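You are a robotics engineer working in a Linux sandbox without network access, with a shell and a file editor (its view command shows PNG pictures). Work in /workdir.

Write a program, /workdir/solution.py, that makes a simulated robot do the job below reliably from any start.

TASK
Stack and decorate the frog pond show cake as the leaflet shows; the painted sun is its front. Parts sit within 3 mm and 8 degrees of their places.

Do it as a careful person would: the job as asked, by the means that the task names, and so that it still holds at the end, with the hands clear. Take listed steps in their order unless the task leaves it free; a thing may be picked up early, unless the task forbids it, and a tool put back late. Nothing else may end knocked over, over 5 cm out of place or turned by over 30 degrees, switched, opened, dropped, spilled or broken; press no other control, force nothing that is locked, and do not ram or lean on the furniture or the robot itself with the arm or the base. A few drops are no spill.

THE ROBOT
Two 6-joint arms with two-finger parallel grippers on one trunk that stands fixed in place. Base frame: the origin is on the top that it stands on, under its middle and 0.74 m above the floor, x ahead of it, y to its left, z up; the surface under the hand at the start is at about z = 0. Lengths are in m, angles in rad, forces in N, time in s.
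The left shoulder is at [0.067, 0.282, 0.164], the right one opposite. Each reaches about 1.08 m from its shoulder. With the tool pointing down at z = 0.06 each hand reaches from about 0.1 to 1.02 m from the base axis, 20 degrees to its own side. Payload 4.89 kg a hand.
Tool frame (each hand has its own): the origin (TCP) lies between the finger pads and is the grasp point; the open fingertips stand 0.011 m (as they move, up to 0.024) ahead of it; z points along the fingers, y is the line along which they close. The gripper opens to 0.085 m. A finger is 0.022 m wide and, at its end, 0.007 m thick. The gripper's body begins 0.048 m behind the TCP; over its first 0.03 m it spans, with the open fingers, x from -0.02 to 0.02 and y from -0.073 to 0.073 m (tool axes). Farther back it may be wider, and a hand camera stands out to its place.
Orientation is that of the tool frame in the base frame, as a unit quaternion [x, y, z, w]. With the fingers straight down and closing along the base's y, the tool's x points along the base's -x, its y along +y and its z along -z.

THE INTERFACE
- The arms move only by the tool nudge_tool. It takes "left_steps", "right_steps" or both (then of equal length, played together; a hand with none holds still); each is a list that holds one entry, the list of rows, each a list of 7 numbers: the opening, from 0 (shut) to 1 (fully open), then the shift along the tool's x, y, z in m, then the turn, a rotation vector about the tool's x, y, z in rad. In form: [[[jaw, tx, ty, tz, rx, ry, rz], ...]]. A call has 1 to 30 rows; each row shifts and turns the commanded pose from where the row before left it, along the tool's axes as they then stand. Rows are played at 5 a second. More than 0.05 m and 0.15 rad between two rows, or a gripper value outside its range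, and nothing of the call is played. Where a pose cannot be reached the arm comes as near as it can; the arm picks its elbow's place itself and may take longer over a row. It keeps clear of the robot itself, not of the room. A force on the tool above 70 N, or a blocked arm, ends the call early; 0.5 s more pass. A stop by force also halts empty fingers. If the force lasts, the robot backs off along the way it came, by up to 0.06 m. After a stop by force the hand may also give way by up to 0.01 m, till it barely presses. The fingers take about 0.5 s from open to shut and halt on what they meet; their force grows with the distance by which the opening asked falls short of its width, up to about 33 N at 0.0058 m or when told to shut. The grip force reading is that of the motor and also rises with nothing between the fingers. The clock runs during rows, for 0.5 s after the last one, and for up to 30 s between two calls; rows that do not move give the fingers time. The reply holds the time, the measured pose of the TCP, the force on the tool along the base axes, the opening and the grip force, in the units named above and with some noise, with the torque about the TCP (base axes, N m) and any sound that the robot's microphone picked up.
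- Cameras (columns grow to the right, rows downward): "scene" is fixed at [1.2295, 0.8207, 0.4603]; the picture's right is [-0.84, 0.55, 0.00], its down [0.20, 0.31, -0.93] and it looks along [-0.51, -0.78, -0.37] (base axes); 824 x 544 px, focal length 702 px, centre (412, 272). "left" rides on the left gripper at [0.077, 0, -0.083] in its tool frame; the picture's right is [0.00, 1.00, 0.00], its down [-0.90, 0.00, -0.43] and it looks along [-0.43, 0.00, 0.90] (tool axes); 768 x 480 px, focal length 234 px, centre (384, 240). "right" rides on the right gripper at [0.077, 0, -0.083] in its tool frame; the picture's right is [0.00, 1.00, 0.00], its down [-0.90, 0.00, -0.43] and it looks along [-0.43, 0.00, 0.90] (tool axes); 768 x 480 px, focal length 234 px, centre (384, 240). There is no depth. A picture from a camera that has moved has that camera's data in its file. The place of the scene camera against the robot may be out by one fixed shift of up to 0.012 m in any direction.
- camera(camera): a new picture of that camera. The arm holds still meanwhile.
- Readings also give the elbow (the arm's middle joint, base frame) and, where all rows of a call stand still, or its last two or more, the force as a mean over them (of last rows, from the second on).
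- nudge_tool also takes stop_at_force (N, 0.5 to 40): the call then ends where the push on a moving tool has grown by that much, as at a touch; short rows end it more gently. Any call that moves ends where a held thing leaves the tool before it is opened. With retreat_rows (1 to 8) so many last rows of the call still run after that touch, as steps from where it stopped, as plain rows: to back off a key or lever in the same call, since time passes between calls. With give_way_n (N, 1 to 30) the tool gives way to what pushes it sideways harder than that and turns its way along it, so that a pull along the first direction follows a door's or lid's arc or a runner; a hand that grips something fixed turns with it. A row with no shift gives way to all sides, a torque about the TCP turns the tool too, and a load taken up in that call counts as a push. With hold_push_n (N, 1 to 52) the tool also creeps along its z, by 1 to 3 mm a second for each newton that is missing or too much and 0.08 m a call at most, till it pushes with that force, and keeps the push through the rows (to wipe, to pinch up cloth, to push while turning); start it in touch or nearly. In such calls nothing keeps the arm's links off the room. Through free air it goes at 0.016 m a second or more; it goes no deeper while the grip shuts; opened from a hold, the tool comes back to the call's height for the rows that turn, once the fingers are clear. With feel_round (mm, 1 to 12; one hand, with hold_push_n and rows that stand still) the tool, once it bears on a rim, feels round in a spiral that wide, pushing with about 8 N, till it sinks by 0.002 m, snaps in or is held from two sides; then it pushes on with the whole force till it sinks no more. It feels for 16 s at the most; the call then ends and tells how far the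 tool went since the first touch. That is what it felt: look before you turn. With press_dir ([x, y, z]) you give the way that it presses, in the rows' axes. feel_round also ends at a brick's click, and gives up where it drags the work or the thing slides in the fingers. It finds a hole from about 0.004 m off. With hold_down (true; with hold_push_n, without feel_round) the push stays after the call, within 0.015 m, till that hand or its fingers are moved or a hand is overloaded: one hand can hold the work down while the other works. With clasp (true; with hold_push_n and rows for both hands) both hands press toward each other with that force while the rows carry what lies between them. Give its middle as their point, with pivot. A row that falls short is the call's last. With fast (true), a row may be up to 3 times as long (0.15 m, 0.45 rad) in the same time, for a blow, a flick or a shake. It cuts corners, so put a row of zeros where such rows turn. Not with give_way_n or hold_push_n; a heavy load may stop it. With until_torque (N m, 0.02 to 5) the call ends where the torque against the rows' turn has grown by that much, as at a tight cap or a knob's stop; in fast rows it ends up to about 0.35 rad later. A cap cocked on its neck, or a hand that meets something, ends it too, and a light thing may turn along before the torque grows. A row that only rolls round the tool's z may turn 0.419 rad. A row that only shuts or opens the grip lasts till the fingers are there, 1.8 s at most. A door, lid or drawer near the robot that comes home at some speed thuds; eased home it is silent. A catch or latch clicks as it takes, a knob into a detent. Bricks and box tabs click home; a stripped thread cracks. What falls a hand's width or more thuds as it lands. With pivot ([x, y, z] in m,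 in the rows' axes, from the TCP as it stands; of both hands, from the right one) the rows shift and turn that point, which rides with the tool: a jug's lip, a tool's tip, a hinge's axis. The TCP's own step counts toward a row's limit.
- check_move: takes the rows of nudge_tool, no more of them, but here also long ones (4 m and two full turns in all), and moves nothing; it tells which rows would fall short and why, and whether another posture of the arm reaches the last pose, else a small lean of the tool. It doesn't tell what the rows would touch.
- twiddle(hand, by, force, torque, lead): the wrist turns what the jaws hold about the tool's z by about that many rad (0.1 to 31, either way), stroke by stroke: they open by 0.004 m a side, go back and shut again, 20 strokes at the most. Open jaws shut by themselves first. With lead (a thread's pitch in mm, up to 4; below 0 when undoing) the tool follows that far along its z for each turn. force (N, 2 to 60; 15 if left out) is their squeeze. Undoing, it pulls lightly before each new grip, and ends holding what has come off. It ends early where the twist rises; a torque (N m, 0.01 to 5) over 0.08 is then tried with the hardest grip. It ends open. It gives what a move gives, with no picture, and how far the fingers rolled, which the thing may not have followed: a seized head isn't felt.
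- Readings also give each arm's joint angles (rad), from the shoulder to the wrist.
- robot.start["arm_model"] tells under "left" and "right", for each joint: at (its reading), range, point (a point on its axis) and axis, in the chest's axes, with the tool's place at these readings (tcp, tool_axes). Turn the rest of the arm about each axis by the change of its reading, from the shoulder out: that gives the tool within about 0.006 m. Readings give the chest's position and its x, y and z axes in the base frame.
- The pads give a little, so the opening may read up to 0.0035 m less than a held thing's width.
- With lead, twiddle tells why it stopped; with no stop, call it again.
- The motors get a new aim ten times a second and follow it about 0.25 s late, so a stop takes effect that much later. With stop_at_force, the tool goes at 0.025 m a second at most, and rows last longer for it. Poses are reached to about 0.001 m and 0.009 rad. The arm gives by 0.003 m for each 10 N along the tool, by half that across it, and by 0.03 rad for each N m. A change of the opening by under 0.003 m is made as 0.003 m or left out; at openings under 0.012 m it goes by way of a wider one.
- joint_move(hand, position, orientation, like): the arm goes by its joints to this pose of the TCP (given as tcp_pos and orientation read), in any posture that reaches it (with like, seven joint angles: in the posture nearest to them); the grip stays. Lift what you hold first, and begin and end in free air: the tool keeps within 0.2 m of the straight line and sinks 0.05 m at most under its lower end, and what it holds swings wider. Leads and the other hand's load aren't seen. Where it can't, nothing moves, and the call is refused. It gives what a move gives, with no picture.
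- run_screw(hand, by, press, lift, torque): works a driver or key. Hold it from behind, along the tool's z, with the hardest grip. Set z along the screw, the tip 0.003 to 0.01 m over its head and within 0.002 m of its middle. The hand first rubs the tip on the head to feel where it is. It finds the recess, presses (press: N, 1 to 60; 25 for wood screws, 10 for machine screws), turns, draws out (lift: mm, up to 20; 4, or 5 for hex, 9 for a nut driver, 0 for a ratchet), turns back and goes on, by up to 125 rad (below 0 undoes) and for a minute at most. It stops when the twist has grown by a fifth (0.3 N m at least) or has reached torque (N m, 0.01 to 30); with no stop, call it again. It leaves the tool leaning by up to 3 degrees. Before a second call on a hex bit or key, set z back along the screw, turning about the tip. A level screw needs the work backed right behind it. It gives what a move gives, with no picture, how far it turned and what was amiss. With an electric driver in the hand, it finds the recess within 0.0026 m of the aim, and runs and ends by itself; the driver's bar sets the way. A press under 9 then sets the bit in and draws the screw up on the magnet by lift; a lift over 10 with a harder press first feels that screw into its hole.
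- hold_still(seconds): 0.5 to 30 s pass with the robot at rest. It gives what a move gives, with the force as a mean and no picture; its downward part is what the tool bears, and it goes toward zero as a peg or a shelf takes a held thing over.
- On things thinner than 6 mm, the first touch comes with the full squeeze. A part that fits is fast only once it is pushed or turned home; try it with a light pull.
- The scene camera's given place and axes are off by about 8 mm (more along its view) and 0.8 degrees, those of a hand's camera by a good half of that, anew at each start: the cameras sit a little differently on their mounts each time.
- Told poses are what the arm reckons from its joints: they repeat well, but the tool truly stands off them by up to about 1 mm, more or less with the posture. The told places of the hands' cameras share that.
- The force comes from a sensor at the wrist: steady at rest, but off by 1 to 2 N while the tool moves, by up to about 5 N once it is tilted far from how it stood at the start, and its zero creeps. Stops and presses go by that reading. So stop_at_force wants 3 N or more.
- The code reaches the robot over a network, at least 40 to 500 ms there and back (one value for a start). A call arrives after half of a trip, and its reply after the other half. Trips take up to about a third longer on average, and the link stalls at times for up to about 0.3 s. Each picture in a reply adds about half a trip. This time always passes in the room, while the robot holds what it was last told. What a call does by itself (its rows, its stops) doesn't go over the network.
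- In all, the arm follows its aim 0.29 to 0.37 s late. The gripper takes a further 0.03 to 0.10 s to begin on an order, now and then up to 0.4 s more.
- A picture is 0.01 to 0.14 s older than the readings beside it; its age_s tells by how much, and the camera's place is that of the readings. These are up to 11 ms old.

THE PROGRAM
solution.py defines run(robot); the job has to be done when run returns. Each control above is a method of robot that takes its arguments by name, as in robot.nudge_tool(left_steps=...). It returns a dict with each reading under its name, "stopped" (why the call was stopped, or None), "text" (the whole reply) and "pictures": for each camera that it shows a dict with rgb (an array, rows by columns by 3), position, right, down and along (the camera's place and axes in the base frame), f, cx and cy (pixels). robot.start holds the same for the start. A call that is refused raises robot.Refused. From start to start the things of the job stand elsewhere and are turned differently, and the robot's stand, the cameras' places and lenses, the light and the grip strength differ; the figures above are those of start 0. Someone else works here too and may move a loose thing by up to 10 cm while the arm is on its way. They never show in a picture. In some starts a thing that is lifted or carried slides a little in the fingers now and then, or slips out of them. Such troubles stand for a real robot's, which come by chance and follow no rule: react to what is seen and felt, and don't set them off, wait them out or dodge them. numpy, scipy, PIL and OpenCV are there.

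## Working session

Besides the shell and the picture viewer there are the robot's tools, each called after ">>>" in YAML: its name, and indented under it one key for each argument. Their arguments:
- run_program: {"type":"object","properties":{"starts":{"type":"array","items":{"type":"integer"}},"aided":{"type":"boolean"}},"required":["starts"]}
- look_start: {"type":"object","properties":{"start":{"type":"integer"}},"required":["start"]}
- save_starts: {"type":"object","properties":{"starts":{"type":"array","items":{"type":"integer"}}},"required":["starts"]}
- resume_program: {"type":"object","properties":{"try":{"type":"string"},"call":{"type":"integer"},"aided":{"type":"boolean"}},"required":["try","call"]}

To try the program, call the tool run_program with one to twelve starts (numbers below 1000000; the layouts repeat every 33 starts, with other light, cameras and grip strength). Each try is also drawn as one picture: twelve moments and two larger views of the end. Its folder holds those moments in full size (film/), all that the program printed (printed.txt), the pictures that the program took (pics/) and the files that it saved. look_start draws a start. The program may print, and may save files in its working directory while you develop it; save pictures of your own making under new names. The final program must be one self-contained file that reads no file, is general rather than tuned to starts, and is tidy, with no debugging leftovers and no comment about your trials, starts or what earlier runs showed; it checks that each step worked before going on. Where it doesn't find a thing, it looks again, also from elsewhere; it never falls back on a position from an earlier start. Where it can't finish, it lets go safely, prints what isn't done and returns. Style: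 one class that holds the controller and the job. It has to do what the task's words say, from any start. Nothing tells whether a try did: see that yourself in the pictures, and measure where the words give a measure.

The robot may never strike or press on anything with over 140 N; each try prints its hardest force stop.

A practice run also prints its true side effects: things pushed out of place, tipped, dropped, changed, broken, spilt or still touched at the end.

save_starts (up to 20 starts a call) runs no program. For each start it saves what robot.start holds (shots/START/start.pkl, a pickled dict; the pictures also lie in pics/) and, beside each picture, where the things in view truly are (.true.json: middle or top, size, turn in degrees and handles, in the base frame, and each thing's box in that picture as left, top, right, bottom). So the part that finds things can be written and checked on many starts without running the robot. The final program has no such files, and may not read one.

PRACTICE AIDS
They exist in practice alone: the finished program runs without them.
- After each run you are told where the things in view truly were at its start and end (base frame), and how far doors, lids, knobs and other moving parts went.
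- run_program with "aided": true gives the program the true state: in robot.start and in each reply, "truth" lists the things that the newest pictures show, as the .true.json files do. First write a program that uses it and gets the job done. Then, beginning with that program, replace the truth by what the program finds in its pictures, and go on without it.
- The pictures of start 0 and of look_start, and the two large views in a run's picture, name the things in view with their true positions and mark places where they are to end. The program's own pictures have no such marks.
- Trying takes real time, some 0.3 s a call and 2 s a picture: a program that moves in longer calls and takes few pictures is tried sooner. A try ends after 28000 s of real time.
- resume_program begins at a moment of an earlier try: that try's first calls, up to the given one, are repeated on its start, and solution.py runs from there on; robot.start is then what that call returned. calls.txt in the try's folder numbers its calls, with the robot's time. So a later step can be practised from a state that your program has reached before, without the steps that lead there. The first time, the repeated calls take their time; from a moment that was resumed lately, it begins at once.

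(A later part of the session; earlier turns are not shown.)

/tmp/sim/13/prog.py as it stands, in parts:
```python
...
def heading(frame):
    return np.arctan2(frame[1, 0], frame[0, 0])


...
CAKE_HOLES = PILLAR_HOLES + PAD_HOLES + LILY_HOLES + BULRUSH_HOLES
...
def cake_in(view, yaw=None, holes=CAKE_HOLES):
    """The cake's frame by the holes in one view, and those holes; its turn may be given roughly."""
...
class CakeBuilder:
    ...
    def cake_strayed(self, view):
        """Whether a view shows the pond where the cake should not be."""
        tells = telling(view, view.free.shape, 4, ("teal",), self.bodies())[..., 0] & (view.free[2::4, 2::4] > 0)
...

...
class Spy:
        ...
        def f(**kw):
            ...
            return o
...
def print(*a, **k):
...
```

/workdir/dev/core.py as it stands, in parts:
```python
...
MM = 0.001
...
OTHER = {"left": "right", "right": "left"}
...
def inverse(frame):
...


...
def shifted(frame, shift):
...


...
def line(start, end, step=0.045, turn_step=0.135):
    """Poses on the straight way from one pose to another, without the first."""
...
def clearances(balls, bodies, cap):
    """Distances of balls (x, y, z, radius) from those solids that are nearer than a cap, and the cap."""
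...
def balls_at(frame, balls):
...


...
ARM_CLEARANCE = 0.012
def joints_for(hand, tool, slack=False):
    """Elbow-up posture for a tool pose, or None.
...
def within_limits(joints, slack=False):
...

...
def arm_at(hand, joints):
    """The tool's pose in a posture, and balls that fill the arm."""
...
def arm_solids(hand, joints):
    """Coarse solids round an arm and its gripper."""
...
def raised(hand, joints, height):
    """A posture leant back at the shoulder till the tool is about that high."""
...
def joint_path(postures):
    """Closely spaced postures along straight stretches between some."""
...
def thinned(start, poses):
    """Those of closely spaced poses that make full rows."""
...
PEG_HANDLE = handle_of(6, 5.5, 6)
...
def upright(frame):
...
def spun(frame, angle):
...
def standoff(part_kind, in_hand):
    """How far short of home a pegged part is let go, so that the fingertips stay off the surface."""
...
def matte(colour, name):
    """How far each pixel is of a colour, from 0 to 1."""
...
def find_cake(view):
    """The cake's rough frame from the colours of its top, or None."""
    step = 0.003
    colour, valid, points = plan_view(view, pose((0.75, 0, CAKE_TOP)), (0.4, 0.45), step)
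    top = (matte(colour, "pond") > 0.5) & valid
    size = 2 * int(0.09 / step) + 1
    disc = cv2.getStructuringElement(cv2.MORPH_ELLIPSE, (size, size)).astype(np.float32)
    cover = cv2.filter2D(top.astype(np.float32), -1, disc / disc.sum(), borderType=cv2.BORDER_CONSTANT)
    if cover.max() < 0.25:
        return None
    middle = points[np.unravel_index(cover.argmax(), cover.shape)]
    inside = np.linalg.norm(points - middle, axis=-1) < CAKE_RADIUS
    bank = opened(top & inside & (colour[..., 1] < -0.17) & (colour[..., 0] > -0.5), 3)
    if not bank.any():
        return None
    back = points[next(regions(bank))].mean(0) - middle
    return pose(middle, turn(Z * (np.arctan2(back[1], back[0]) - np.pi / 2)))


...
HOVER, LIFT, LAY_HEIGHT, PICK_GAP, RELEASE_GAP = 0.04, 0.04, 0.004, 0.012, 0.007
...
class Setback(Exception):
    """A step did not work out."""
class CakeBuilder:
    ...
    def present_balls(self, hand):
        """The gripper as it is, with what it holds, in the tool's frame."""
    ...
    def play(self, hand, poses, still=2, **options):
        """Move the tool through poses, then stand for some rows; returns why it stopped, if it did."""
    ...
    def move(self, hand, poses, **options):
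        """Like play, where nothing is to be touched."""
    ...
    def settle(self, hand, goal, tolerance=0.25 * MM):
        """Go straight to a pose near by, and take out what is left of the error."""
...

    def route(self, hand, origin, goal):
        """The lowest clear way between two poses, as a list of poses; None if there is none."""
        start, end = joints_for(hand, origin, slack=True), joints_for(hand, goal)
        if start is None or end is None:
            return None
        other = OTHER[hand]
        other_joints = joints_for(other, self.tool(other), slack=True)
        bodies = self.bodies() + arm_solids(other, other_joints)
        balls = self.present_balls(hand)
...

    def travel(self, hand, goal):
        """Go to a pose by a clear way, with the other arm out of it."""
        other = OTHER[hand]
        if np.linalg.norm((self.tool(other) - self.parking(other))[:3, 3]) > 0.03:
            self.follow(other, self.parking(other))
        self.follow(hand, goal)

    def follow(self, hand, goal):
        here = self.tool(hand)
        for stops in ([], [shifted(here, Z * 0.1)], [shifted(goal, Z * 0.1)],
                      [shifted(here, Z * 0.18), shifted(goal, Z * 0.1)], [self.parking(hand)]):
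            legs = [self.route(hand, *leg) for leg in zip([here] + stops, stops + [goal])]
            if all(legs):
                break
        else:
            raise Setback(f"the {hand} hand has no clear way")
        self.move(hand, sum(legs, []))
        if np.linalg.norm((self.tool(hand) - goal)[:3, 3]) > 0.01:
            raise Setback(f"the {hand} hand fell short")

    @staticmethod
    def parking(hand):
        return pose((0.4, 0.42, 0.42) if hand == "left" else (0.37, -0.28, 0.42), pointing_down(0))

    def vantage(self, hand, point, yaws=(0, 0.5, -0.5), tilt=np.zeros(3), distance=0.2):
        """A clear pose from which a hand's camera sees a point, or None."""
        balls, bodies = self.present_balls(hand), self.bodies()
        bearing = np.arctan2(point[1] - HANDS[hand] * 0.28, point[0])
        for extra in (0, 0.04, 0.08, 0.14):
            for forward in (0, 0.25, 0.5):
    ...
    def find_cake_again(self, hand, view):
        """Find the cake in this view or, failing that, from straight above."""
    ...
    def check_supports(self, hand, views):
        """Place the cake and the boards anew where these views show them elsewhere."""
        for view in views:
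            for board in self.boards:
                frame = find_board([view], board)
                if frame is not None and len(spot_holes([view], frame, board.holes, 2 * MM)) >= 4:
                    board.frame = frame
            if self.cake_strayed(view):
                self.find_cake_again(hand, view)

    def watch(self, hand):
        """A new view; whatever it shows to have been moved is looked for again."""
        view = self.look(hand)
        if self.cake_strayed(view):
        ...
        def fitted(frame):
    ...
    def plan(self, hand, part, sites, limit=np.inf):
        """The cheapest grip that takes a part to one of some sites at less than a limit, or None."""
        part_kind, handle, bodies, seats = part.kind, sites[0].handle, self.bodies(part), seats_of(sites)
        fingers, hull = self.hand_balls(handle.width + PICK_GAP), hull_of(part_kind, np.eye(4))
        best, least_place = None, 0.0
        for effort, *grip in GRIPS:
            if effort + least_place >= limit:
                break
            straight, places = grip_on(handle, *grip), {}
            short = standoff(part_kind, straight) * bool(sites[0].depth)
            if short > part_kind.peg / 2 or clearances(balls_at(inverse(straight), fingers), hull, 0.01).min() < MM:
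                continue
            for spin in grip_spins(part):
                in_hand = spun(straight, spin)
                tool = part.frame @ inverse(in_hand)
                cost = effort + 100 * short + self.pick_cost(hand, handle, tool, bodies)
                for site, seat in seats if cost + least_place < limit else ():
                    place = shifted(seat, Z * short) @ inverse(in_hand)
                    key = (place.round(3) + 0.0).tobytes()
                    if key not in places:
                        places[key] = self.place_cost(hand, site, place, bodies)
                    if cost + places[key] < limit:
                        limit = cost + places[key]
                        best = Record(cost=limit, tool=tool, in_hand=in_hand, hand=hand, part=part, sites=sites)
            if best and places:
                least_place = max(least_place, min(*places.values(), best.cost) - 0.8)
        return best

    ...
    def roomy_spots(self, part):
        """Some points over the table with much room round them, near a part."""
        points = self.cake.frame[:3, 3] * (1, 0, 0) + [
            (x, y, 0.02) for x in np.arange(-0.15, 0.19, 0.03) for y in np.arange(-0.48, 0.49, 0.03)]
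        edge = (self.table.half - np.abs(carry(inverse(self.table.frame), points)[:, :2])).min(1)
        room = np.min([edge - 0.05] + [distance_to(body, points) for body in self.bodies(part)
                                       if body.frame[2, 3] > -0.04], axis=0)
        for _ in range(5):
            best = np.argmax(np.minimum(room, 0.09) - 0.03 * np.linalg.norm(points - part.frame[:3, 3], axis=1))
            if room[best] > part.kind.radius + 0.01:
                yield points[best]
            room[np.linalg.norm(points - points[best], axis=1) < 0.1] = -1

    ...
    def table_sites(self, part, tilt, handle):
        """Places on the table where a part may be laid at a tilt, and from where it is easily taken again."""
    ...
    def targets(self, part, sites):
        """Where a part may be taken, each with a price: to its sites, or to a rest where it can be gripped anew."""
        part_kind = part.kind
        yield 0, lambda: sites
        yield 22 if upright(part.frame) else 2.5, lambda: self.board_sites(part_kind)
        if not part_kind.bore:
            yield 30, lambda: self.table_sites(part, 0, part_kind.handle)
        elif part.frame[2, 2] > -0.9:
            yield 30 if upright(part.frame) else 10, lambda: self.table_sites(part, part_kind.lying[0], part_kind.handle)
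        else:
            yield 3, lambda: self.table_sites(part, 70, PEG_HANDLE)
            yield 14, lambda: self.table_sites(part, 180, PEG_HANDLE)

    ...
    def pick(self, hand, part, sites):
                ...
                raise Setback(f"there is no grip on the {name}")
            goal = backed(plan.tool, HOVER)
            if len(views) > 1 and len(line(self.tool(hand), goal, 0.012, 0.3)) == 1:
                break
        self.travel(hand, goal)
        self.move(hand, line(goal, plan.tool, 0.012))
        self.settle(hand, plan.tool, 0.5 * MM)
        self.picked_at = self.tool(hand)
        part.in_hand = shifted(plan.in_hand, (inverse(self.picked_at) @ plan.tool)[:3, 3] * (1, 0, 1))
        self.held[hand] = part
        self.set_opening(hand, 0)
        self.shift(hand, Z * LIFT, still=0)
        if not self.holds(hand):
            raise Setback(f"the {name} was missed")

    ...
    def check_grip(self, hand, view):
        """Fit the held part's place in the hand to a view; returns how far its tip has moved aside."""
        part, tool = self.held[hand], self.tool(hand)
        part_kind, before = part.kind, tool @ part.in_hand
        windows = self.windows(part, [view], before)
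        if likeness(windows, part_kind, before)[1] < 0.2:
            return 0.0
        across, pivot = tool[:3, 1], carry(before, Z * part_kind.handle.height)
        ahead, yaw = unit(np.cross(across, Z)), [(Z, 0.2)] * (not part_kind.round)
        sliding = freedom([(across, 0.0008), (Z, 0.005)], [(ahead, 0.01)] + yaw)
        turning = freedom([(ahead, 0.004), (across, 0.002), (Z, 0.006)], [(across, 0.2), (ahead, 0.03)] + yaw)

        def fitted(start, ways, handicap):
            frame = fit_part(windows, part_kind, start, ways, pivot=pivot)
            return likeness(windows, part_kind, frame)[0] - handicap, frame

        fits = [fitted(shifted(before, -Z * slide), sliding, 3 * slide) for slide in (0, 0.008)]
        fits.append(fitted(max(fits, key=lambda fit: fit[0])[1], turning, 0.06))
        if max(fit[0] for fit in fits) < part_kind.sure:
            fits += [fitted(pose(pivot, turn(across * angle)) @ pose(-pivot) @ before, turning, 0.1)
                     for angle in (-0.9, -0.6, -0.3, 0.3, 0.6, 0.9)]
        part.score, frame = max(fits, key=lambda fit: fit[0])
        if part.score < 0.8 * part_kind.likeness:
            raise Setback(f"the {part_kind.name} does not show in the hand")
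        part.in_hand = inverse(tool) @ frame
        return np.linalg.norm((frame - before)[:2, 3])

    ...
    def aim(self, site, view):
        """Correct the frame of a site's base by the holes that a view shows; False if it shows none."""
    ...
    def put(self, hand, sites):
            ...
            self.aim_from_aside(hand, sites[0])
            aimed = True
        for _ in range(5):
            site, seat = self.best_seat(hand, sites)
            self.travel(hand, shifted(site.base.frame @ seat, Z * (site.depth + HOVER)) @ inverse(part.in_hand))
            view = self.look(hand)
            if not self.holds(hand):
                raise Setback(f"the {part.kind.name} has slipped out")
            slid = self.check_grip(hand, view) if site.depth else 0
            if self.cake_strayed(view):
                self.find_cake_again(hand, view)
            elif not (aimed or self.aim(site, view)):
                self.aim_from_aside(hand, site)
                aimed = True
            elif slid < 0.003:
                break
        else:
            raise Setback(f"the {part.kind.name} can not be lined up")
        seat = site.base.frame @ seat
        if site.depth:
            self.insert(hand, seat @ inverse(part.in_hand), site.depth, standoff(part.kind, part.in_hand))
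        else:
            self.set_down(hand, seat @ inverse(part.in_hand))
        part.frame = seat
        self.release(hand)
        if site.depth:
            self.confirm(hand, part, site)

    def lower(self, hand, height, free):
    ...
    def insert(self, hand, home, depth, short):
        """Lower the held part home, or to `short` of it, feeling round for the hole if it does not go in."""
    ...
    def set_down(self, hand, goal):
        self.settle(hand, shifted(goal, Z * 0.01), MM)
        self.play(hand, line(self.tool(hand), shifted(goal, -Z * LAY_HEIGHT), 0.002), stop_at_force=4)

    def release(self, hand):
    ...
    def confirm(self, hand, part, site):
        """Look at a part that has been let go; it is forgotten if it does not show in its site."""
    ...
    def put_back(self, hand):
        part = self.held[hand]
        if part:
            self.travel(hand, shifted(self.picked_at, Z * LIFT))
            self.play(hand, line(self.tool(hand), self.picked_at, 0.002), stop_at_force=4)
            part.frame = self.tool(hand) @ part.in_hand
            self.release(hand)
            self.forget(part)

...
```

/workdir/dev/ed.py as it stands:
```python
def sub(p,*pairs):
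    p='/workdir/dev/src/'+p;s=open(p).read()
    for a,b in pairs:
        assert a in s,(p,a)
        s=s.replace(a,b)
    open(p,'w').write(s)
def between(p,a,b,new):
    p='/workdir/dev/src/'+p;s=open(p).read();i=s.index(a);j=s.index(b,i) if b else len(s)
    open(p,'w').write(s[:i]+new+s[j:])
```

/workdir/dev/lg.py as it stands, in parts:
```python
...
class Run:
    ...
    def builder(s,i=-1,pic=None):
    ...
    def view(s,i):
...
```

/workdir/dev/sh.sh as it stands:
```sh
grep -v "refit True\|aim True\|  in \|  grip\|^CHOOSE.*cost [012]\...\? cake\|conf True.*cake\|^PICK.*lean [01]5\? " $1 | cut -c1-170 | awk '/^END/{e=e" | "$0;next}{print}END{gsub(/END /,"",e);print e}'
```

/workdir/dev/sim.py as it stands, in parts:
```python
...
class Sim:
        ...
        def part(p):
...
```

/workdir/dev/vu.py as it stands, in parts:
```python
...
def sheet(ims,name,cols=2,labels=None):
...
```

```bash
cd /workdir/dev; python - <<'E'
from ed import *
sub('80_job.py',
('''                in_hand = spun(straight, spin)
                tool = part.frame @ inverse(in_hand)
''','''                tool = part.frame @ inverse(spun(straight, spin))
                in_hand = straight if part_kind.round and part_kind.bore else spun(straight, spin)
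'''),
('''        seat = site.base.frame @ seat
        if site.depth:
            self.insert(hand, seat @ inverse(part.in_hand), site.depth, standoff(part.kind, part.in_hand))
        else:
            self.set_down(hand, seat @ inverse(part.in_hand))
        part.frame = seat
        self.release(hand)
        if site.depth:
            self.confirm(hand, part, site)
''','''        seat = site.base.frame @ seat
        if not site.depth:
            return self.set_down(hand, shifted(seat, -Z * LAY_HEIGHT) @ inverse(part.in_hand))
        self.insert(hand, seat @ inverse(part.in_hand), site.depth, standoff(part.kind, part.in_hand))
        part.frame = seat
        self.release(hand)
        self.confirm(hand, part, site)
'''),
('''        self.settle(hand, shifted(goal, Z * 0.01), MM)
        self.play(hand, line(self.tool(hand), shifted(goal, -Z * LAY_HEIGHT), 0.002), stop_at_force=4)
''','''        """Lower the held part till the hand is at a goal or bears on something, and let go."""
        self.settle(hand, shifted(goal, Z * 0.012), MM)
        self.play(hand, line(self.tool(hand), goal, 0.002), stop_at_force=4)
        self.held[hand].frame = self.tool(hand) @ self.held[hand].in_hand
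        self.release(hand)
'''),
('''            self.play(hand, line(self.tool(hand), self.picked_at, 0.002), stop_at_force=4)
            part.frame = self.tool(hand) @ part.in_hand
            self.release(hand)
''','''            self.set_down(hand, self.picked_at)
'''))
E
pkill -f sim.py; cat src/*.py > core.py
(python sim.py 16 '{"2":["slide",0],"3":["cake",2,[0.03,-0.05]],"7":["slip",3],"9":["part",5,[0.03,0.05],"water lily"]}' > o_a.txt 2>&1 &) ; timeout 570 python sim.py 13 '{"18":["cake",4,[0.04,0.04]],"20":["slip",1],"22":["slip",20]}' > o_b.txt 2>&1;  sh sh.sh /tmp/sim/16/notes.txt;echo; sh sh.sh /tmp/sim/13/notes.txt
```

```text
CHOOSE right pillar [ 828.1 -229.    12. ] 90.1 cost 13.76 TABLE cpu 2
PICK 0-8 pic1 right pillar [ 828.2 -229.    10.5] 90.0 sc 0.94 lean 90 gap 20.4 Fz 0.0
PICK 14-22 pic4 right pillar [615.1 -73.1  10.5] 90.0 sc 0.94 lean 45 gap 20.4 Fz 0.0
PICK 74-82 pic9 right pillar [ 733.3 -420.7    0. ] 0.0 sc 0.97 lean 30 gap 20.4 Fz 0.0
## move ['cake', 2, [0.03, -0.05]]
PRINT setback: the cake is not to be seen
  aim False [0. 0. 0.]
PRINT setback: the cake is not to be seen
  aim False [0. 0. 0.]
PRINT setback: the cake is not to be seen
CAKE 133 [ 30. -50.  -0.]
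!! CRASH pillar 0.03814615430456549
!! CRASH pillar 0.03814615430456549
!! CRASH pillar 0.03814615430456549
  aim False [0. 0. 0.]
!! CRASH pillar 0.03814516246800193
!! CRASH pillar 0.03814516246800193
!! CRASH pillar 0.03814516246800193
!! CRASH pillar 0.050145162468001936
!! CRASH pillar 0.06214516246800195
!! CRASH pillar 0.07414516246800196
!! CRASH pillar 0.07414516246800196
!! CRASH pillar 0.07414516246800196
!! CRASH pillar 0.07414516246800196
!! CRASH pillar 0.07414516246800196
!! CRASH pillar 0.07414516246800196
!! CRASH pillar 0.07589516246800199
  call 142 STOP touch
!! CRASH pillar 0.07214516246800201
!! CRASH pillar 0.07414516246800207
!! CRASH pillar 0.07414516246800207
!! CRASH pillar 0.07414516246800207
!! CRASH pillar 0.07589516246800207
  call 145 STOP touch
!! CRASH pillar 0.07214516246800202
!! CRASH pillar 0.07414516246800198
!! CRASH pillar 0.07414516246800198
!! CRASH pillar 0.07414516246800198
!! CRASH pillar 0.07589516246800199
  call 148 STOP touch
!! CRASH pillar 0.07214516246800201
!! CRASH pillar 0.07414516246800193
!! CRASH pillar 0.07414516246800193
!! CRASH pillar 0.07414516246800193
!! CRASH pillar 0.07589516246800193
  call 151 STOP touch
!! CRASH pillar 0.07214516246800204
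!! CRASH pillar 0.074145162468002
!! CRASH pillar 0.074145162468002
!! CRASH pillar 0.074145162468002
!! CRASH pillar 0.075895162468002
  call 154 STOP touch
!! CRASH pillar 0.07214516246800204
!! CRASH pillar 0.07414516246800198
!! CRASH pillar 0.07414516246800198
!! CRASH pillar 0.07414516246800198
!! CRASH pillar 0.07589516246800199
  call 157 STOP touch
!! CRASH pillar 0.07214516246800201
!! CRASH pillar 0.074145162468002
!! CRASH pillar 0.074145162468002
!! CRASH pillar 0.074145162468002
!! CRASH pillar 0.075895162468002
  call 160 STOP touch
!! CRASH pillar 0.07214516246800202
!! CRASH pillar 0.07414516246800204
!! CRASH pillar 0.07414516246800204
!! CRASH pillar 0.07414516246800204
!! CRASH pillar 0.07589516246800199
  call 163 STOP touch
!! CRASH pillar 0.07214516246800202
!! CRASH pillar 0.07414516246800198
!! CRASH pillar 0.07414516246800198
!! CRASH pillar 0.07414516246800198
!! CRASH pillar 0.07589516246800197
  call 166 STOP touch
!! CRASH pillar 0.07214516246800201
!! CRASH pillar 0.07414516246800198
!! CRASH pillar 0.07414516246800198
!! CRASH pillar 0.07414516246800198
!! CRASH pillar 0.07589516246800199
  call 169 STOP touch
!! CRASH pillar 0.07214516246800201
!! CRASH pillar 0.07414516246800197
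!! CRASH pillar 0.07414516246800197
!! CRASH pillar 0.07414516246800197
!! CRASH pillar 0.07589516246800197
  call 172 STOP touch
!! CRASH pillar 0.072145162468002
!! CRASH pillar 0.07414516246800204
!! CRASH pillar 0.07414516246800204
!! CRASH pillar 0.07414516246800204
!! CRASH pillar 0.07589516246800207
  call 175 STOP touch
!! CRASH pillar 0.07214516246800202
!! CRASH pillar 0.07414516246800196
!! CRASH pillar 0.07414516246800196
!! CRASH pillar 0.07414516246800196
!! CRASH pillar 0.07589516246800199
  call 178 STOP touch
!! CRASH pillar 0.07214516246800201
!! CRASH pillar 0.07414516246800198
!! CRASH pillar 0.07414516246800198
!! CRASH pillar 0.07414516246800198
!! CRASH pillar 0.07589516246800197
  call 181 STOP touch
!! CRASH pillar 0.07214516246800201
!! CRASH pillar 0.07414516246800196
!! CRASH pillar 0.07414516246800196
!! CRASH pillar 0.07414516246800196
!! CRASH pillar 0.075895162468002
  call 184 STOP touch
!! CRASH pillar 0.07214516246800204
!! CRASH pillar 0.07414516246800207
!! CRASH pillar 0.07414516246800207
!! CRASH pillar 0.07414516246800207
!! CRASH pillar 0.07589516246800206
  call 187 STOP touch
!! CRASH pillar 0.07214516246800201
!! CRASH pillar 0.074145162468002
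!! CRASH pillar 0.074145162468002
!! CRASH pillar 0.074145162468002
!! CRASH pillar 0.075895162468002
  call 190 STOP touch
!! CRASH pillar 0.07214516246800202
!! CRASH pillar 0.07414516246800203
!! CRASH pillar 0.07414516246800203
!! CRASH pillar 0.07414516246800203
!! CRASH pillar 0.07589516246800199
  call 193 STOP touch
!! CRASH pillar 0.07214516246800202
!! CRASH pillar 0.074145162468002
!! CRASH pillar 0.074145162468002
!! CRASH pillar 0.074145162468002
!! CRASH pillar 0.075895162468002
  call 196 STOP touch
!! CRASH pillar 0.07214516246800202
PRINT setback: the hole was not found
!! CRASH pillar 0.06214516246800203
!! CRASH pillar 0.05214516246800203
!! CRASH pillar 0.04214516246800207
!! CRASH pillar 0.03214516246800203
!! CRASH pillar 0.03214516246800203
!! CRASH pillar 0.03214516246800203
!! CRASH pillar 0.03214516246800203
!! CRASH pillar 0.03214516246800203
!! CRASH pillar 0.01357504924905261
!! CRASH pillar 0.012725166907438142
!! CRASH pillar 0.01109635337037023
!! CRASH pillar 0.0086799355595975
FORGET 203 pic30 pillar [ 729.5 -420.8   78.7] 0.84
FORGET 210 pic33 lily pad [604.7 417.5   1.4] 0.58
SEARCH 210 pic33 missing [] t 326
PICK 210-219 pic35 right pillar [ 733.3 -420.8    0. ] 0.0 sc 0.97 lean 30 gap 20.4 Fz 0.0
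## slip [582.  374.3   1.5]
  call 272 STOP the held thing left the tool
PRINT setback: the left hand was stopped: the held thing left the tool
FORGET 273 pic47 lily pad [579.6 374.5 169.7] 0.94
SEARCH 277 pic49 missing [] t 446
  call 295 STOP touch
  call 298 STOP touch
  call 301 STOP touch
  call 304 STOP touch
  call 307 STOP touch
  call 310 STOP touch
  call 313 STOP touch
## move ['part', 5, [0.03, 0.05], 'water lily']
PRINT setback: no lily pad can be found and gripped
PRINT setback: no lily pad can be found and gripped
PRINT setback: no lily pad can be found and gripped
PRINT setback: no lily pad can be found and gripped
PRINT setback: no lily pad can be found and gripped
PRINT setback: no lily pad can be found and gripped
PRINT setback: no lily pad can be found and gripped
PRINT setback: no lily pad can be found and gripped
PRINT setback: no lily pad can be found and gripped
PRINT setback: no lily pad can be found and gripped
PRINT setback: no lily pad can be found and gripped
PRINT setback: no lily pad can be found and gripped
PRINT setback: no lily pad can be found and gripped
PRINT setback: no lily pad can be found and gripped
PRINT giving up: the lily pad can not be placed
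PRINT not done: 1 x middle tier
PRINT not done: 1 x small tier
PRINT not done: 3 x bulrush
PRINT not done: 4 x candle
PRINT not done: 3 x water lily
PRINT not done: 1 x lily pad
PRINT not done: 1 x frog
cpu 102 sim 582.9999999999995 calls 357 pics 63
 | middle tier 320.7 164 -82.0 0.0 -90 | small tier 348.3 -159 -82.0 0.0 -90 | bulrush 292.2 26 -72.7 0.0 -90 | bulrush 352.0 23 -72.7 0.0 -90 | bulrush 412.4 21 -72.7 0.0 -90 | candle 202.5 -155 -73.4 0.0 -90 | candle 154.9 -147 -73.4 0.0 -90 | candle 230.1 -143 -73.4 0.0 -90 | candle 189.6 -133 -73.4 0.0 -90 | pillar 39.6 135 -18.0 0.0 -60 | pillar 39.6 -45 -18.0 0.0 -90 | pillar 39.6 45 -18.0 0.0 -90 | pillar 39.6 -135 -18.0 0.0 -30 | water lily 298.6 -31 -82.0 0.0 -90 | water lily 247.6 11 -82.0 0.0 -90 | water lily 192.1 76 -82.0 0.0 -90 | lily pad 77.0 -144 -18.0 0.0 -138 | lily pad 77.0 -72 -18.0 0.0 -75 | frog 469.6 -17 -82.0 0.0 95 | lily pad 411.1 26 -80.5 57.0 -98

CHOOSE left lily pad [763.8 177.9  29.9] 179.4 cost 10.31 TABLE cpu 26
PICK 68-78 pic17 left lily pad [763.8 177.8  28. ] 180.0 sc 0.91 lean 135 gap 6.0 Fz 0.0
PRINT setback: the left hand has no clear way
PRINT setback: the left hand has no clear way
PRINT setback: the left hand has no clear way
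PRINT setback: the lily pad can not be placed with this grip
FORGET 87 pic17 lily pad [763.8 177.8  28. ] 0.91
FORGET 95 pic21 water lily [1004.7  358.4   16.3] 0.53
SEARCH 95 pic21 missing [] t 178
CHOOSE left lily pad [763.9 177.9  27.8] 179.4 cost 10.6 TABLE cpu 60
PICK 95-104 pic23 left lily pad [763.8 177.7  28. ] 180.0 sc 0.91 lean 135 gap 6.0 Fz 0.0
PRINT setback: the left hand has no clear way
PRINT setback: the left hand has no clear way
PRINT setback: the left hand has no clear way
PRINT setback: the lily pad can not be placed with this grip
FORGET 113 pic23 lily pad [763.8 177.7  28. ] 0.91
SEARCH 117 pic25 missing [] t 225
CHOOSE left lily pad [763.9 177.8  27.9] 179.6 cost 10.47 TABLE cpu 93
PICK 117-126 pic27 left lily pad [763.8 177.7  28. ] 180.0 sc 0.92 lean 135 gap 6.0 Fz 0.0
PRINT setback: the left hand has no clear way
PRINT setback: the left hand has no clear way
PRINT setback: the left hand has no clear way
PRINT setback: the lily pad can not be placed with this grip
FORGET 135 pic27 lily pad [763.8 177.7  28. ] 0.92
SEARCH 139 pic29 missing [] t 271
CHOOSE left lily pad [763.9 177.8  27.8] 179.6 cost 10.51 TABLE cpu 125
PICK 139-148 pic31 left lily pad [763.8 177.7  28. ] 180.0 sc 0.92 lean 135 gap 6.0 Fz 0.0
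PRINT setback: the left hand has no clear way
PRINT setback: the left hand has no clear way
PRINT setback: the left hand has no clear way
PRINT setback: the lily pad can not be placed with this grip
FORGET 157 pic31 lily pad [763.8 177.7  28. ] 0.92
SEARCH 161 pic33 missing [] t 318
CHOOSE left lily pad [763.9 177.8  27.9] 179.5 cost 10.49 TABLE cpu 159
PICK 161-170 pic35 left lily pad [763.9 177.7  28. ] 180.0 sc 0.92 lean 135 gap 6.0 Fz 0.0
PRINT setback: the left hand has no clear way
PRINT setback: the left hand has no clear way
PRINT setback: the left hand has no clear way
PRINT setback: the lily pad can not be placed with this grip
FORGET 179 pic35 lily pad [763.9 177.7  28. ] 0.92
SEARCH 183 pic37 missing [] t 364
CHOOSE left lily pad [764.  177.8  27.8] 179.4 cost 10.61 TABLE cpu 191
PICK 183-192 pic39 left lily pad [763.9 177.7  28. ] 180.0 sc 0.91 lean 135 gap 6.0 Fz 0.0
PRINT setback: the left hand has no clear way
PRINT setback: the left hand has no clear way
PRINT setback: the left hand has no clear way
PRINT setback: the lily pad can not be placed with this grip
FORGET 201 pic39 lily pad [763.9 177.7  28. ] 0.91
SEARCH 205 pic41 missing [] t 411
CHOOSE left lily pad [764.  177.8  27.8] 179.5 cost 10.49 TABLE cpu 223
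PICK 205-214 pic43 left lily pad [763.9 177.6  28. ] 180.0 sc 0.92 lean 135 gap 6.0 Fz 0.0
PRINT setback: the left hand has no clear way
PRINT setback: the left hand has no clear way
PRINT setback: the left hand has no clear way
PRINT setback: the lily pad can not be placed with this grip
FORGET 223 pic43 lily pad [763.9 177.6  28. ] 0.92
SEARCH 227 pic45 missing [] t 458
CHOOSE left lily pad [764.  177.7  27.8] 179.5 cost 10.49 TABLE cpu 253
PICK 227-236 pic47 left lily pad [764.  177.6  28. ] 180.0 sc 0.92 lean 135 gap 6.0 Fz 0.0
PRINT setback: the left hand has no clear way
PRINT setback: the left hand has no clear way
PRINT setback: the left hand has no clear way
PRINT setback: the lily pad can not be placed with this grip
FORGET 245 pic47 lily pad [764.  177.6  28. ] 0.92
SEARCH 249 pic49 missing [] t 504
CHOOSE left lily pad [764.  177.8  27.9] 179.4 cost 10.56 TABLE cpu 284
PICK 249-258 pic51 left lily pad [764.  177.6  28. ] 180.0 sc 0.91 lean 135 gap 6.0 Fz 0.0
PRINT setback: the left hand has no clear way
PRINT setback: the left hand has no clear way
PRINT setback: the left hand has no clear way
PRINT setback: the lily pad can not be placed with this grip
FORGET 267 pic51 lily pad [764.  177.6  28. ] 0.91
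SEARCH 271 pic53 missing [] t 551
CHOOSE left lily pad [764.  177.7  27.8] 179.5 cost 10.52 TABLE cpu 316
PICK 271-280 pic55 left lily pad [764.  177.6  28. ] 180.0 sc 0.91 lean 135 gap 6.0 Fz 0.0
PRINT setback: the left hand has no clear way
PRINT setback: the left hand has no clear way
PRINT setback: the left hand has no clear way
PRINT setback: the lily pad can not be placed with this grip
FORGET 289 pic55 lily pad [764.  177.6  28. ] 0.91
SEARCH 293 pic57 missing [] t 598
CHOOSE left lily pad [764.  177.7  27.9] 179.6 cost 10.66 TABLE cpu 347
PICK 293-302 pic59 left lily pad [764.  177.6  28. ] 180.0 sc 0.92 lean 135 gap 6.0 Fz 0.0
PRINT setback: the left hand has no clear way
PRINT setback: the left hand has no clear way
PRINT setback: the left hand has no clear way
PRINT setback: the lily pad can not be placed with this grip
FORGET 311 pic59 lily pad [764.  177.6  28. ] 0.92
SEARCH 315 pic61 missing [] t 644
CHOOSE left lily pad [764.1 177.7  27.8] 179.5 cost 10.54 TABLE cpu 377
PICK 315-324 pic63 left lily pad [764.  177.6  28. ] 180.0 sc 0.92 lean 135 gap 6.0 Fz 0.0
PRINT setback: the left hand has no clear way
PRINT setback: the left hand has no clear way
PRINT setback: the left hand has no clear way
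PRINT setback: the lily pad can not be placed with this grip
FORGET 333 pic63 lily pad [764.  177.6  28. ] 0.92
SEARCH 337 pic65 missing [] t 691
CHOOSE left lily pad [764.  177.7  27.9] 179.5 cost 10.51 TABLE cpu 408
PICK 337-346 pic67 left lily pad [764.  177.6  28. ] 180.0 sc 0.91 lean 135 gap 6.0 Fz 0.0
PRINT setback: the left hand has no clear way
PRINT setback: the left hand has no clear way
PRINT setback: the left hand has no clear way
PRINT setback: the lily pad can not be placed with this grip
FORGET 355 pic67 lily pad [764.  177.6  28. ] 0.91
SEARCH 359 pic69 missing [] t 737
CHOOSE left lily pad [764.  177.7  27.9] 179.4 cost 10.71 TABLE cpu 434
PICK 359-368 pic71 left lily pad [764.1 177.6  28. ] 180.0 sc 0.92 lean 135 gap 6.0 Fz 0.0
PRINT setback: the left hand has no clear way
PRINT setback: the left hand has no clear way
PRINT setback: the left hand has no clear way
## move ['cake', 4, [0.04, 0.04]]
PRINT setback: the lily pad can not be placed with this grip
FORGET 377 pic71 lily pad [764.1 177.6  28. ] 0.92
SEARCH 381 pic73 missing [] t 784
PRINT setback: the cake is not to be seen
PRINT setback: the cake is not to be seen
PRINT setback: the cake is not to be seen
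PRINT giving up: the lily pad can not be placed
PRINT not done: 1 x middle tier
PRINT not done: 1 x small tier
PRINT not done: 3 x bulrush
PRINT not done: 4 x candle
PRINT not done: 3 x water lily
PRINT not done: 3 x lily pad
PRINT not done: 1 x frog
cpu 475 sim 863.8000000000325 calls 430 pics 90
 | middle tier 407.2 173 -82.0 0.0 -87 | small tier 421.0 -160 -82.0 0.0 -87 | bulrush 183.3 28 -73.3 0.0 -87 | bulrush 300.0 18 -73.3 0.0 -87 | bulrush 240.8 22 -73.3 0.0 -87 | candle 261.4 -172 -73.1 0.0 -87 | candle 207.6 -170 -73.1 0.0 -87 | candle 271.6 -160 -73.1 0.0 -87 | candle 220.3 -156 -73.1 0.0 -87 | pillar 39.6 -45 -18.0 0.0 -90 | pillar 39.6 -135 -18.0 0.0 -90 | pillar 39.6 135 -18.0 0.0 -90 | pillar 39.6 45 -18.0 0.0 -90 | water lily 228.2 7 -75.3 0.0 -87 | water lily 373.1 28 -82.0 0.0 -87 | lily pad 171.7 -58 -82.0 0.0 -87 | lily pad 276.0 38 -82.0 0.0 -87 | frog 380.1 7 -82.0 0.0 -149 | lily pad 109.2 21 -53.8 179.4 93 | water lily 351.4 -33 -80.6 64.3 104
```

```bash
cd /workdir/dev; grep -n -B3 -A8 "## move \['cake" /tmp/sim/16/notes.txt | cut -c1-150; cat > sl.py <<'E'
from lg import *
class SimRun(Run):
    def __init__(s,tag):
        s.dir=f'/tmp/sim/{tag}';s.L=pickle.load(open(s.dir+'/log.pkl','rb'));s.files=[f'{s.dir}/{i}.jpg' for i in range(len(s.L)-1)]
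E
python - <<'E'
from sl import *
r=SimRun('16');idx=[i for i,e in enumerate(r.L[:-1]) if 'find_cake_again' in e['by']];print(idx)
ims=[]
for i in [idx[0]-1]+idx[:5]:
    v=r.view(i);b=r.builder(i);f,found=cake_in(v,heading(b.cake.frame),CAKE_HOLES);print(i,v.frame[:3,3],b.cake.frame[:3,3],None if f is None else f[:3,3],len(found),b.cake_strayed(v));ims.append(v.rgb)
sheet(ims,'s',2)
E
```

```text
16-  refit True pillar pic8 [ 733.3 -420.8    0. ] 0.0 0.97
17-  refit True pillar pic9 [ 733.3 -420.7    0. ] 0.0 0.97
18-PICK 74-82 pic9 right pillar [ 733.3 -420.7    0. ] 0.0 sc 0.97 lean 30 gap 20.4 Fz 0.0
19:## move ['cake', 2, [0.03, -0.05]]
20-  grip pic10 [-0.2 -0.   0.3] [-0. -0. -0.] sc 0.99
21-PRINT setback: the cake is not to be seen
22-  grip pic15 [19.8 -0.6  0.4] [ 0.5 13.5  0.3] sc 0.8
23-  aim False [0. 0. 0.]
24-PRINT setback: the cake is not to be seen
25-  grip pic21 [-25.3  -0.2 -16.6] [  0.2 -27.1  -0. ] sc 0.83
26-  aim False [0. 0. 0.]
27-PRINT setback: the cake is not to be seen
[11, 12, 13, 14, 17, 18, 19, 20, 23, 24, 25, 26]
10 [0.7716 0.0124 0.3068] [0.7345 0.0559 0.082 ] None 0 True
11 [ 0.5559 -0.0257  0.4307] [0.7345 0.0559 0.082 ] None 0 True
12 [ 0.5783 -0.0155  0.3871] [0.7345 0.0559 0.082 ] None 0 True
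13 [0.6636 0.0235 0.3718] [0.7345 0.0559 0.082 ] None 0 True
14 [0.6754 0.0289 0.3235] [0.7345 0.0559 0.082 ] None 0 True
17 [ 0.5559 -0.0257  0.4307] [0.7345 0.0559 0.082 ] None 0 True
```

View /workdir/v/s.png

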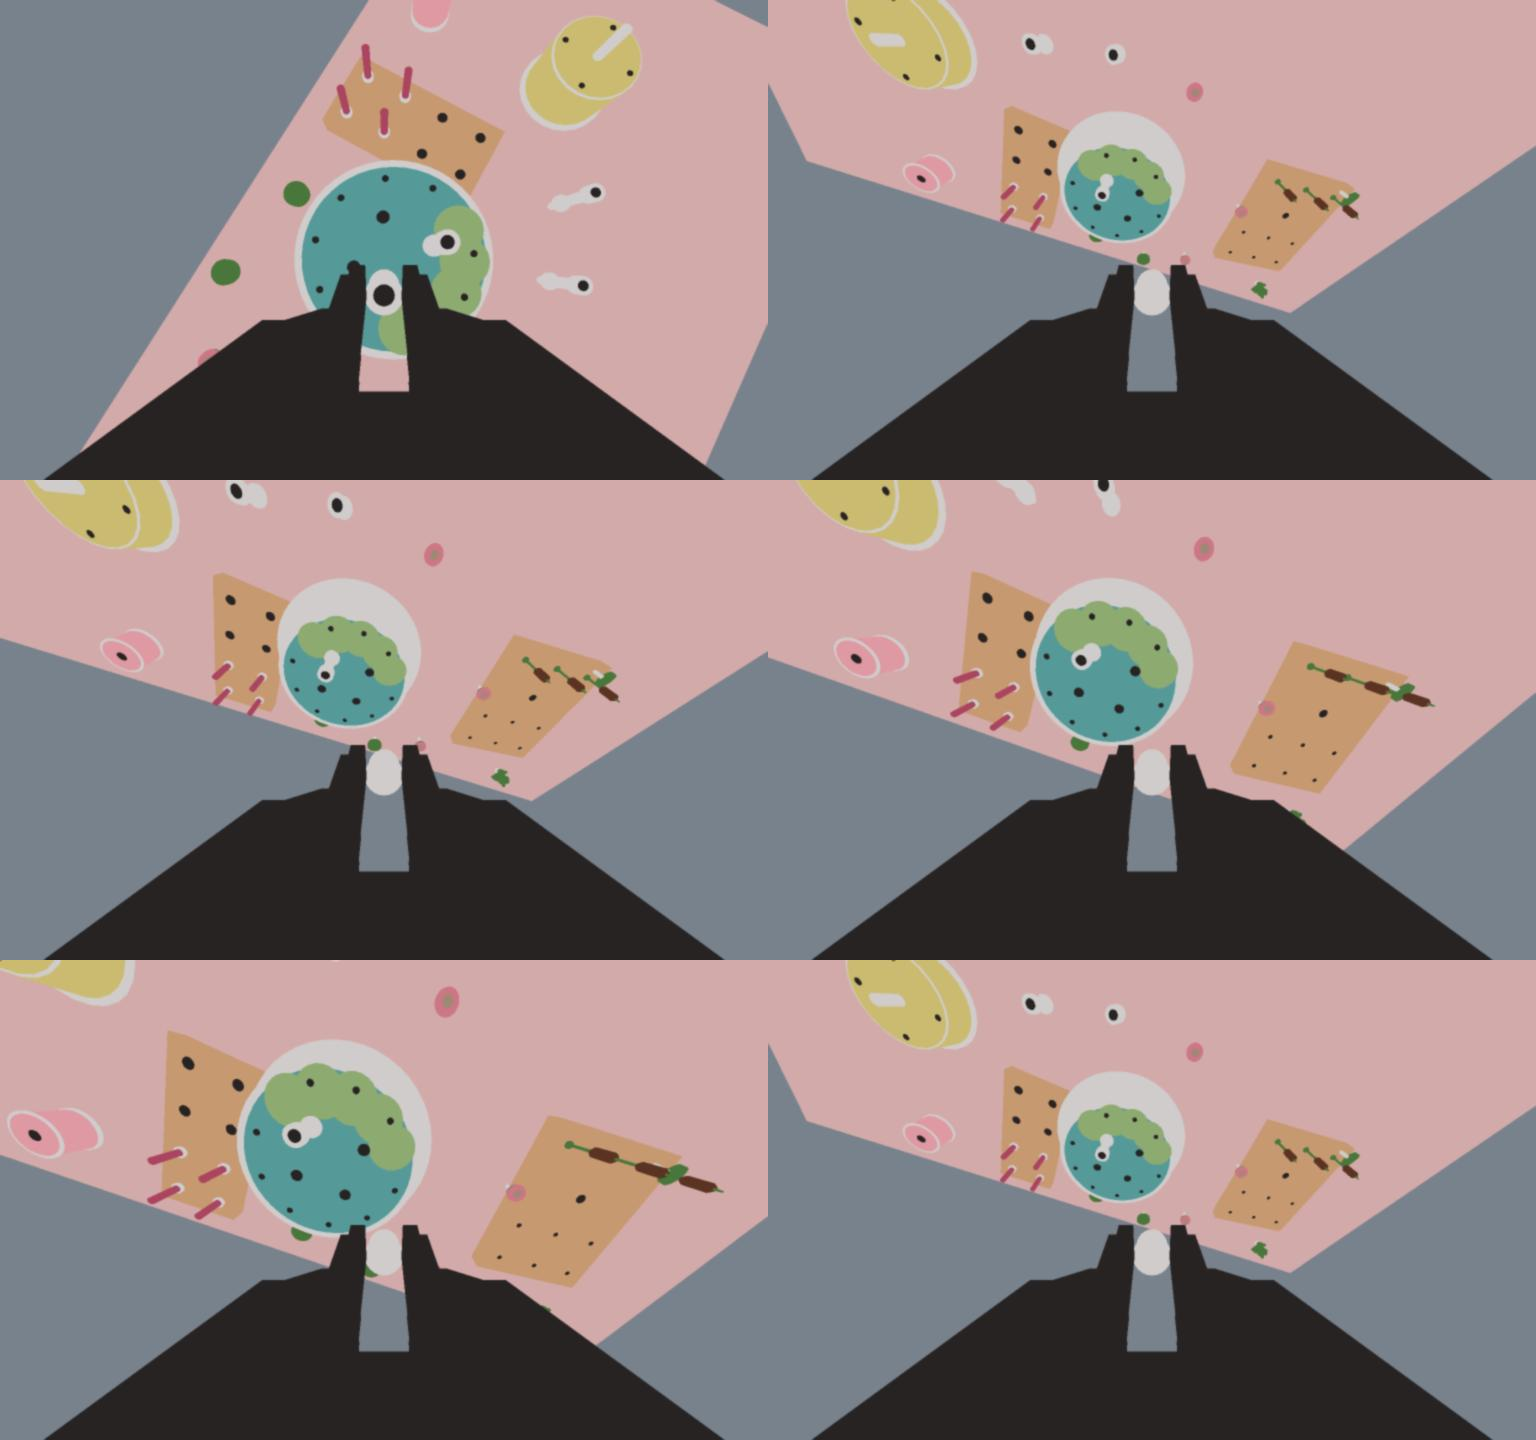

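```bash
cd /workdir/dev; python - <<'E'
from ed import *
sub('40_vision.py',
('''    cover = cv2.filter2D(top.astype(np.float32), -1, disc / disc.sum(), borderType=cv2.BORDER_CONSTANT)
    if cover.max() < 0.25:
        return None
    middle = points[np.unravel_index(cover.argmax(), cover.shape)]
''','''    cover, water = (cv2.filter2D(mask.astype(np.float32), -1, disc / disc.sum(), borderType=cv2.BORDER_CONSTANT)
                    for mask in (top, top & (matte(colour, "teal") > 0.5)))
    cover *= water > 0.6 * water.max()
    if cover.max() < 0.25:
        return None
    middle = points[np.unravel_index(cover.argmax(), cover.shape)]
'''))
sub('80_job.py',
('''            slid = self.check_grip(hand, view) if site.depth else 0
            if self.cake_strayed(view):
                self.find_cake_again(hand, view)
            elif not (aimed or self.aim(site, view)):
''','''            if self.cake_strayed(view):
                self.find_cake_again(hand, view)
                continue
            slid = self.check_grip(hand, view) if site.depth else 0
            if not (aimed or self.aim(site, view)):
'''),
('''        for _ in range(5):
            site, seat = self.best_seat''','''        for _ in range(6):
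            site, seat = self.best_seat'''),
('''        part.in_hand = shifted(plan.in_hand, (inverse(self.picked_at) @ plan.tool)[:3, 3] * (1, 0, 1))
''','''        part.in_hand = part.as_picked = shifted(plan.in_hand, (inverse(self.picked_at) @ plan.tool)[:3, 3] * (1, 0, 1))
'''),
('''        fits = [fitted(shifted(before, -Z * slide), sliding, 3 * slide) for slide in (0, 0.008)]
''','''        fits = [fitted(shifted(tool @ part.as_picked, -Z * slide), sliding, 3 * slide) for slide in (0, 0.008)]
        if np.abs(part.in_hand - part.as_picked).max() > 0.03:
            fits.append(fitted(before, sliding, 0.04))
'''),
('''            yield 30 if upright(part.frame) else 10, lambda: self.table_sites(part, part_kind.lying[0], part_kind.handle)
''','''            yield 30 if upright(part.frame) else 10, lambda: self.table_sites(part, part_kind.lying[0], part_kind.handle)
            if not upright(part.frame):
                yield 18, lambda: self.table_sites(part, part_kind.lying[0], PEG_HANDLE)
'''))
between('60_motion.py','    def route','    def travel','''    def route(self, hand, origin, goal, tight):
        """The lowest clear way between two poses, as a list of poses; None if there is none."""
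        start, end = joints_for(hand, origin, slack=True), joints_for(hand, goal)
        if start is None or end is None:
            return None
        other = OTHER[hand]
        other_joints = joints_for(other, self.tool(other), slack=True)
        bodies = self.bodies() + arm_solids(other, other_joints)
        balls = self.present_balls(hand)

        def room(joints):
            tool, arm = arm_at(hand, joints)
            return tool, np.array([clearances(balls_at(tool, balls), bodies, 0.03).min(),
                                   clearances(arm, bodies, 0.03).min()])

        ends = [room(start), room(end)]
        short = np.linalg.norm((ends[0][0] - ends[1][0])[:2, 3]) < 0.1
        for wanted, widening in [(ARM_CLEARANCE, 0.02)] if tight else [(0.028, 0.15), (ARM_CLEARANCE, 0.15)]:
            for height in (0.0, 0.1, 0.16, 0.21, 0.26, 0.32, 0.38, 0.45)[2 * (not short):]:
                way = []
                for joints in joint_path([start, raised(hand, start, height), raised(hand, end, height), end]):
                    tool, free = room(joints)
                    needed = np.min([np.full(2, wanted)] + [
                        had + widening * np.linalg.norm((tool - at)[:3, 3]) for at, had in ends], axis=0)
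                    if (free < needed - MM).any() or not within_limits(joints, slack=True):
                        break
                    way.append(tool)
                else:
                    return thinned(ends[0][0], way[:-1] + [goal])
        return None

''')
between('60_motion.py','    def follow','    @staticmethod\n    def parking','''    def follow(self, hand, goal):
        """Go to a pose, by way of stops in the open where there is no direct route."""
        here = self.tool(hand)
        way = self.route(hand, here, goal, tight=False)
        if way is None:
            exits, entries = (self.ways_out(hand, end) for end in (here, goal))
            trips = ((out, self.route(hand, out[-1], stop, tight=False) if stop is not into[-1] else [],
                      self.route(hand, stop if stop is not into[-1] else out[-1], into[-1], tight=False), into[::-1])
                     for out in exits for into in entries for stop in (into[-1], self.parking(hand)))
            way = next((sum(legs, []) for legs in trips if all(leg is not None for leg in legs)), None)
        if way is None:
            raise Setback(f"the {hand} hand has no clear way")
        self.move(hand, way)
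        if np.linalg.norm((self.tool(hand) - goal)[:3, 3]) > 0.01:
            raise Setback(f"the {hand} hand fell short")

''')
E
cat src/*.py > core.py; python - <<'E'
from sl import *
r=SimRun('13');b=r.builder(18);
for i,e in enumerate(r.L[15:21]): print(i+15,e['by'],e['state']['held'])
E
```

```text
15 ['g', 'confirm', 'watch', 'look'] {'left': None, 'right': None}
16 ['g', 'pick', 'watch', 'look'] {'left': None, 'right': None}
17 ['g', 'pick', 'watch', 'look'] {'left': None, 'right': None}
18 ['fill', 'search_again', 'look_at', 'look'] {'left': None, 'right': None}
19 ['fill', 'search_again', 'look_at', 'look'] {'left': None, 'right': None}
20 ['g', 'search', 'look_at', 'look'] {'left': None, 'right': None}
```

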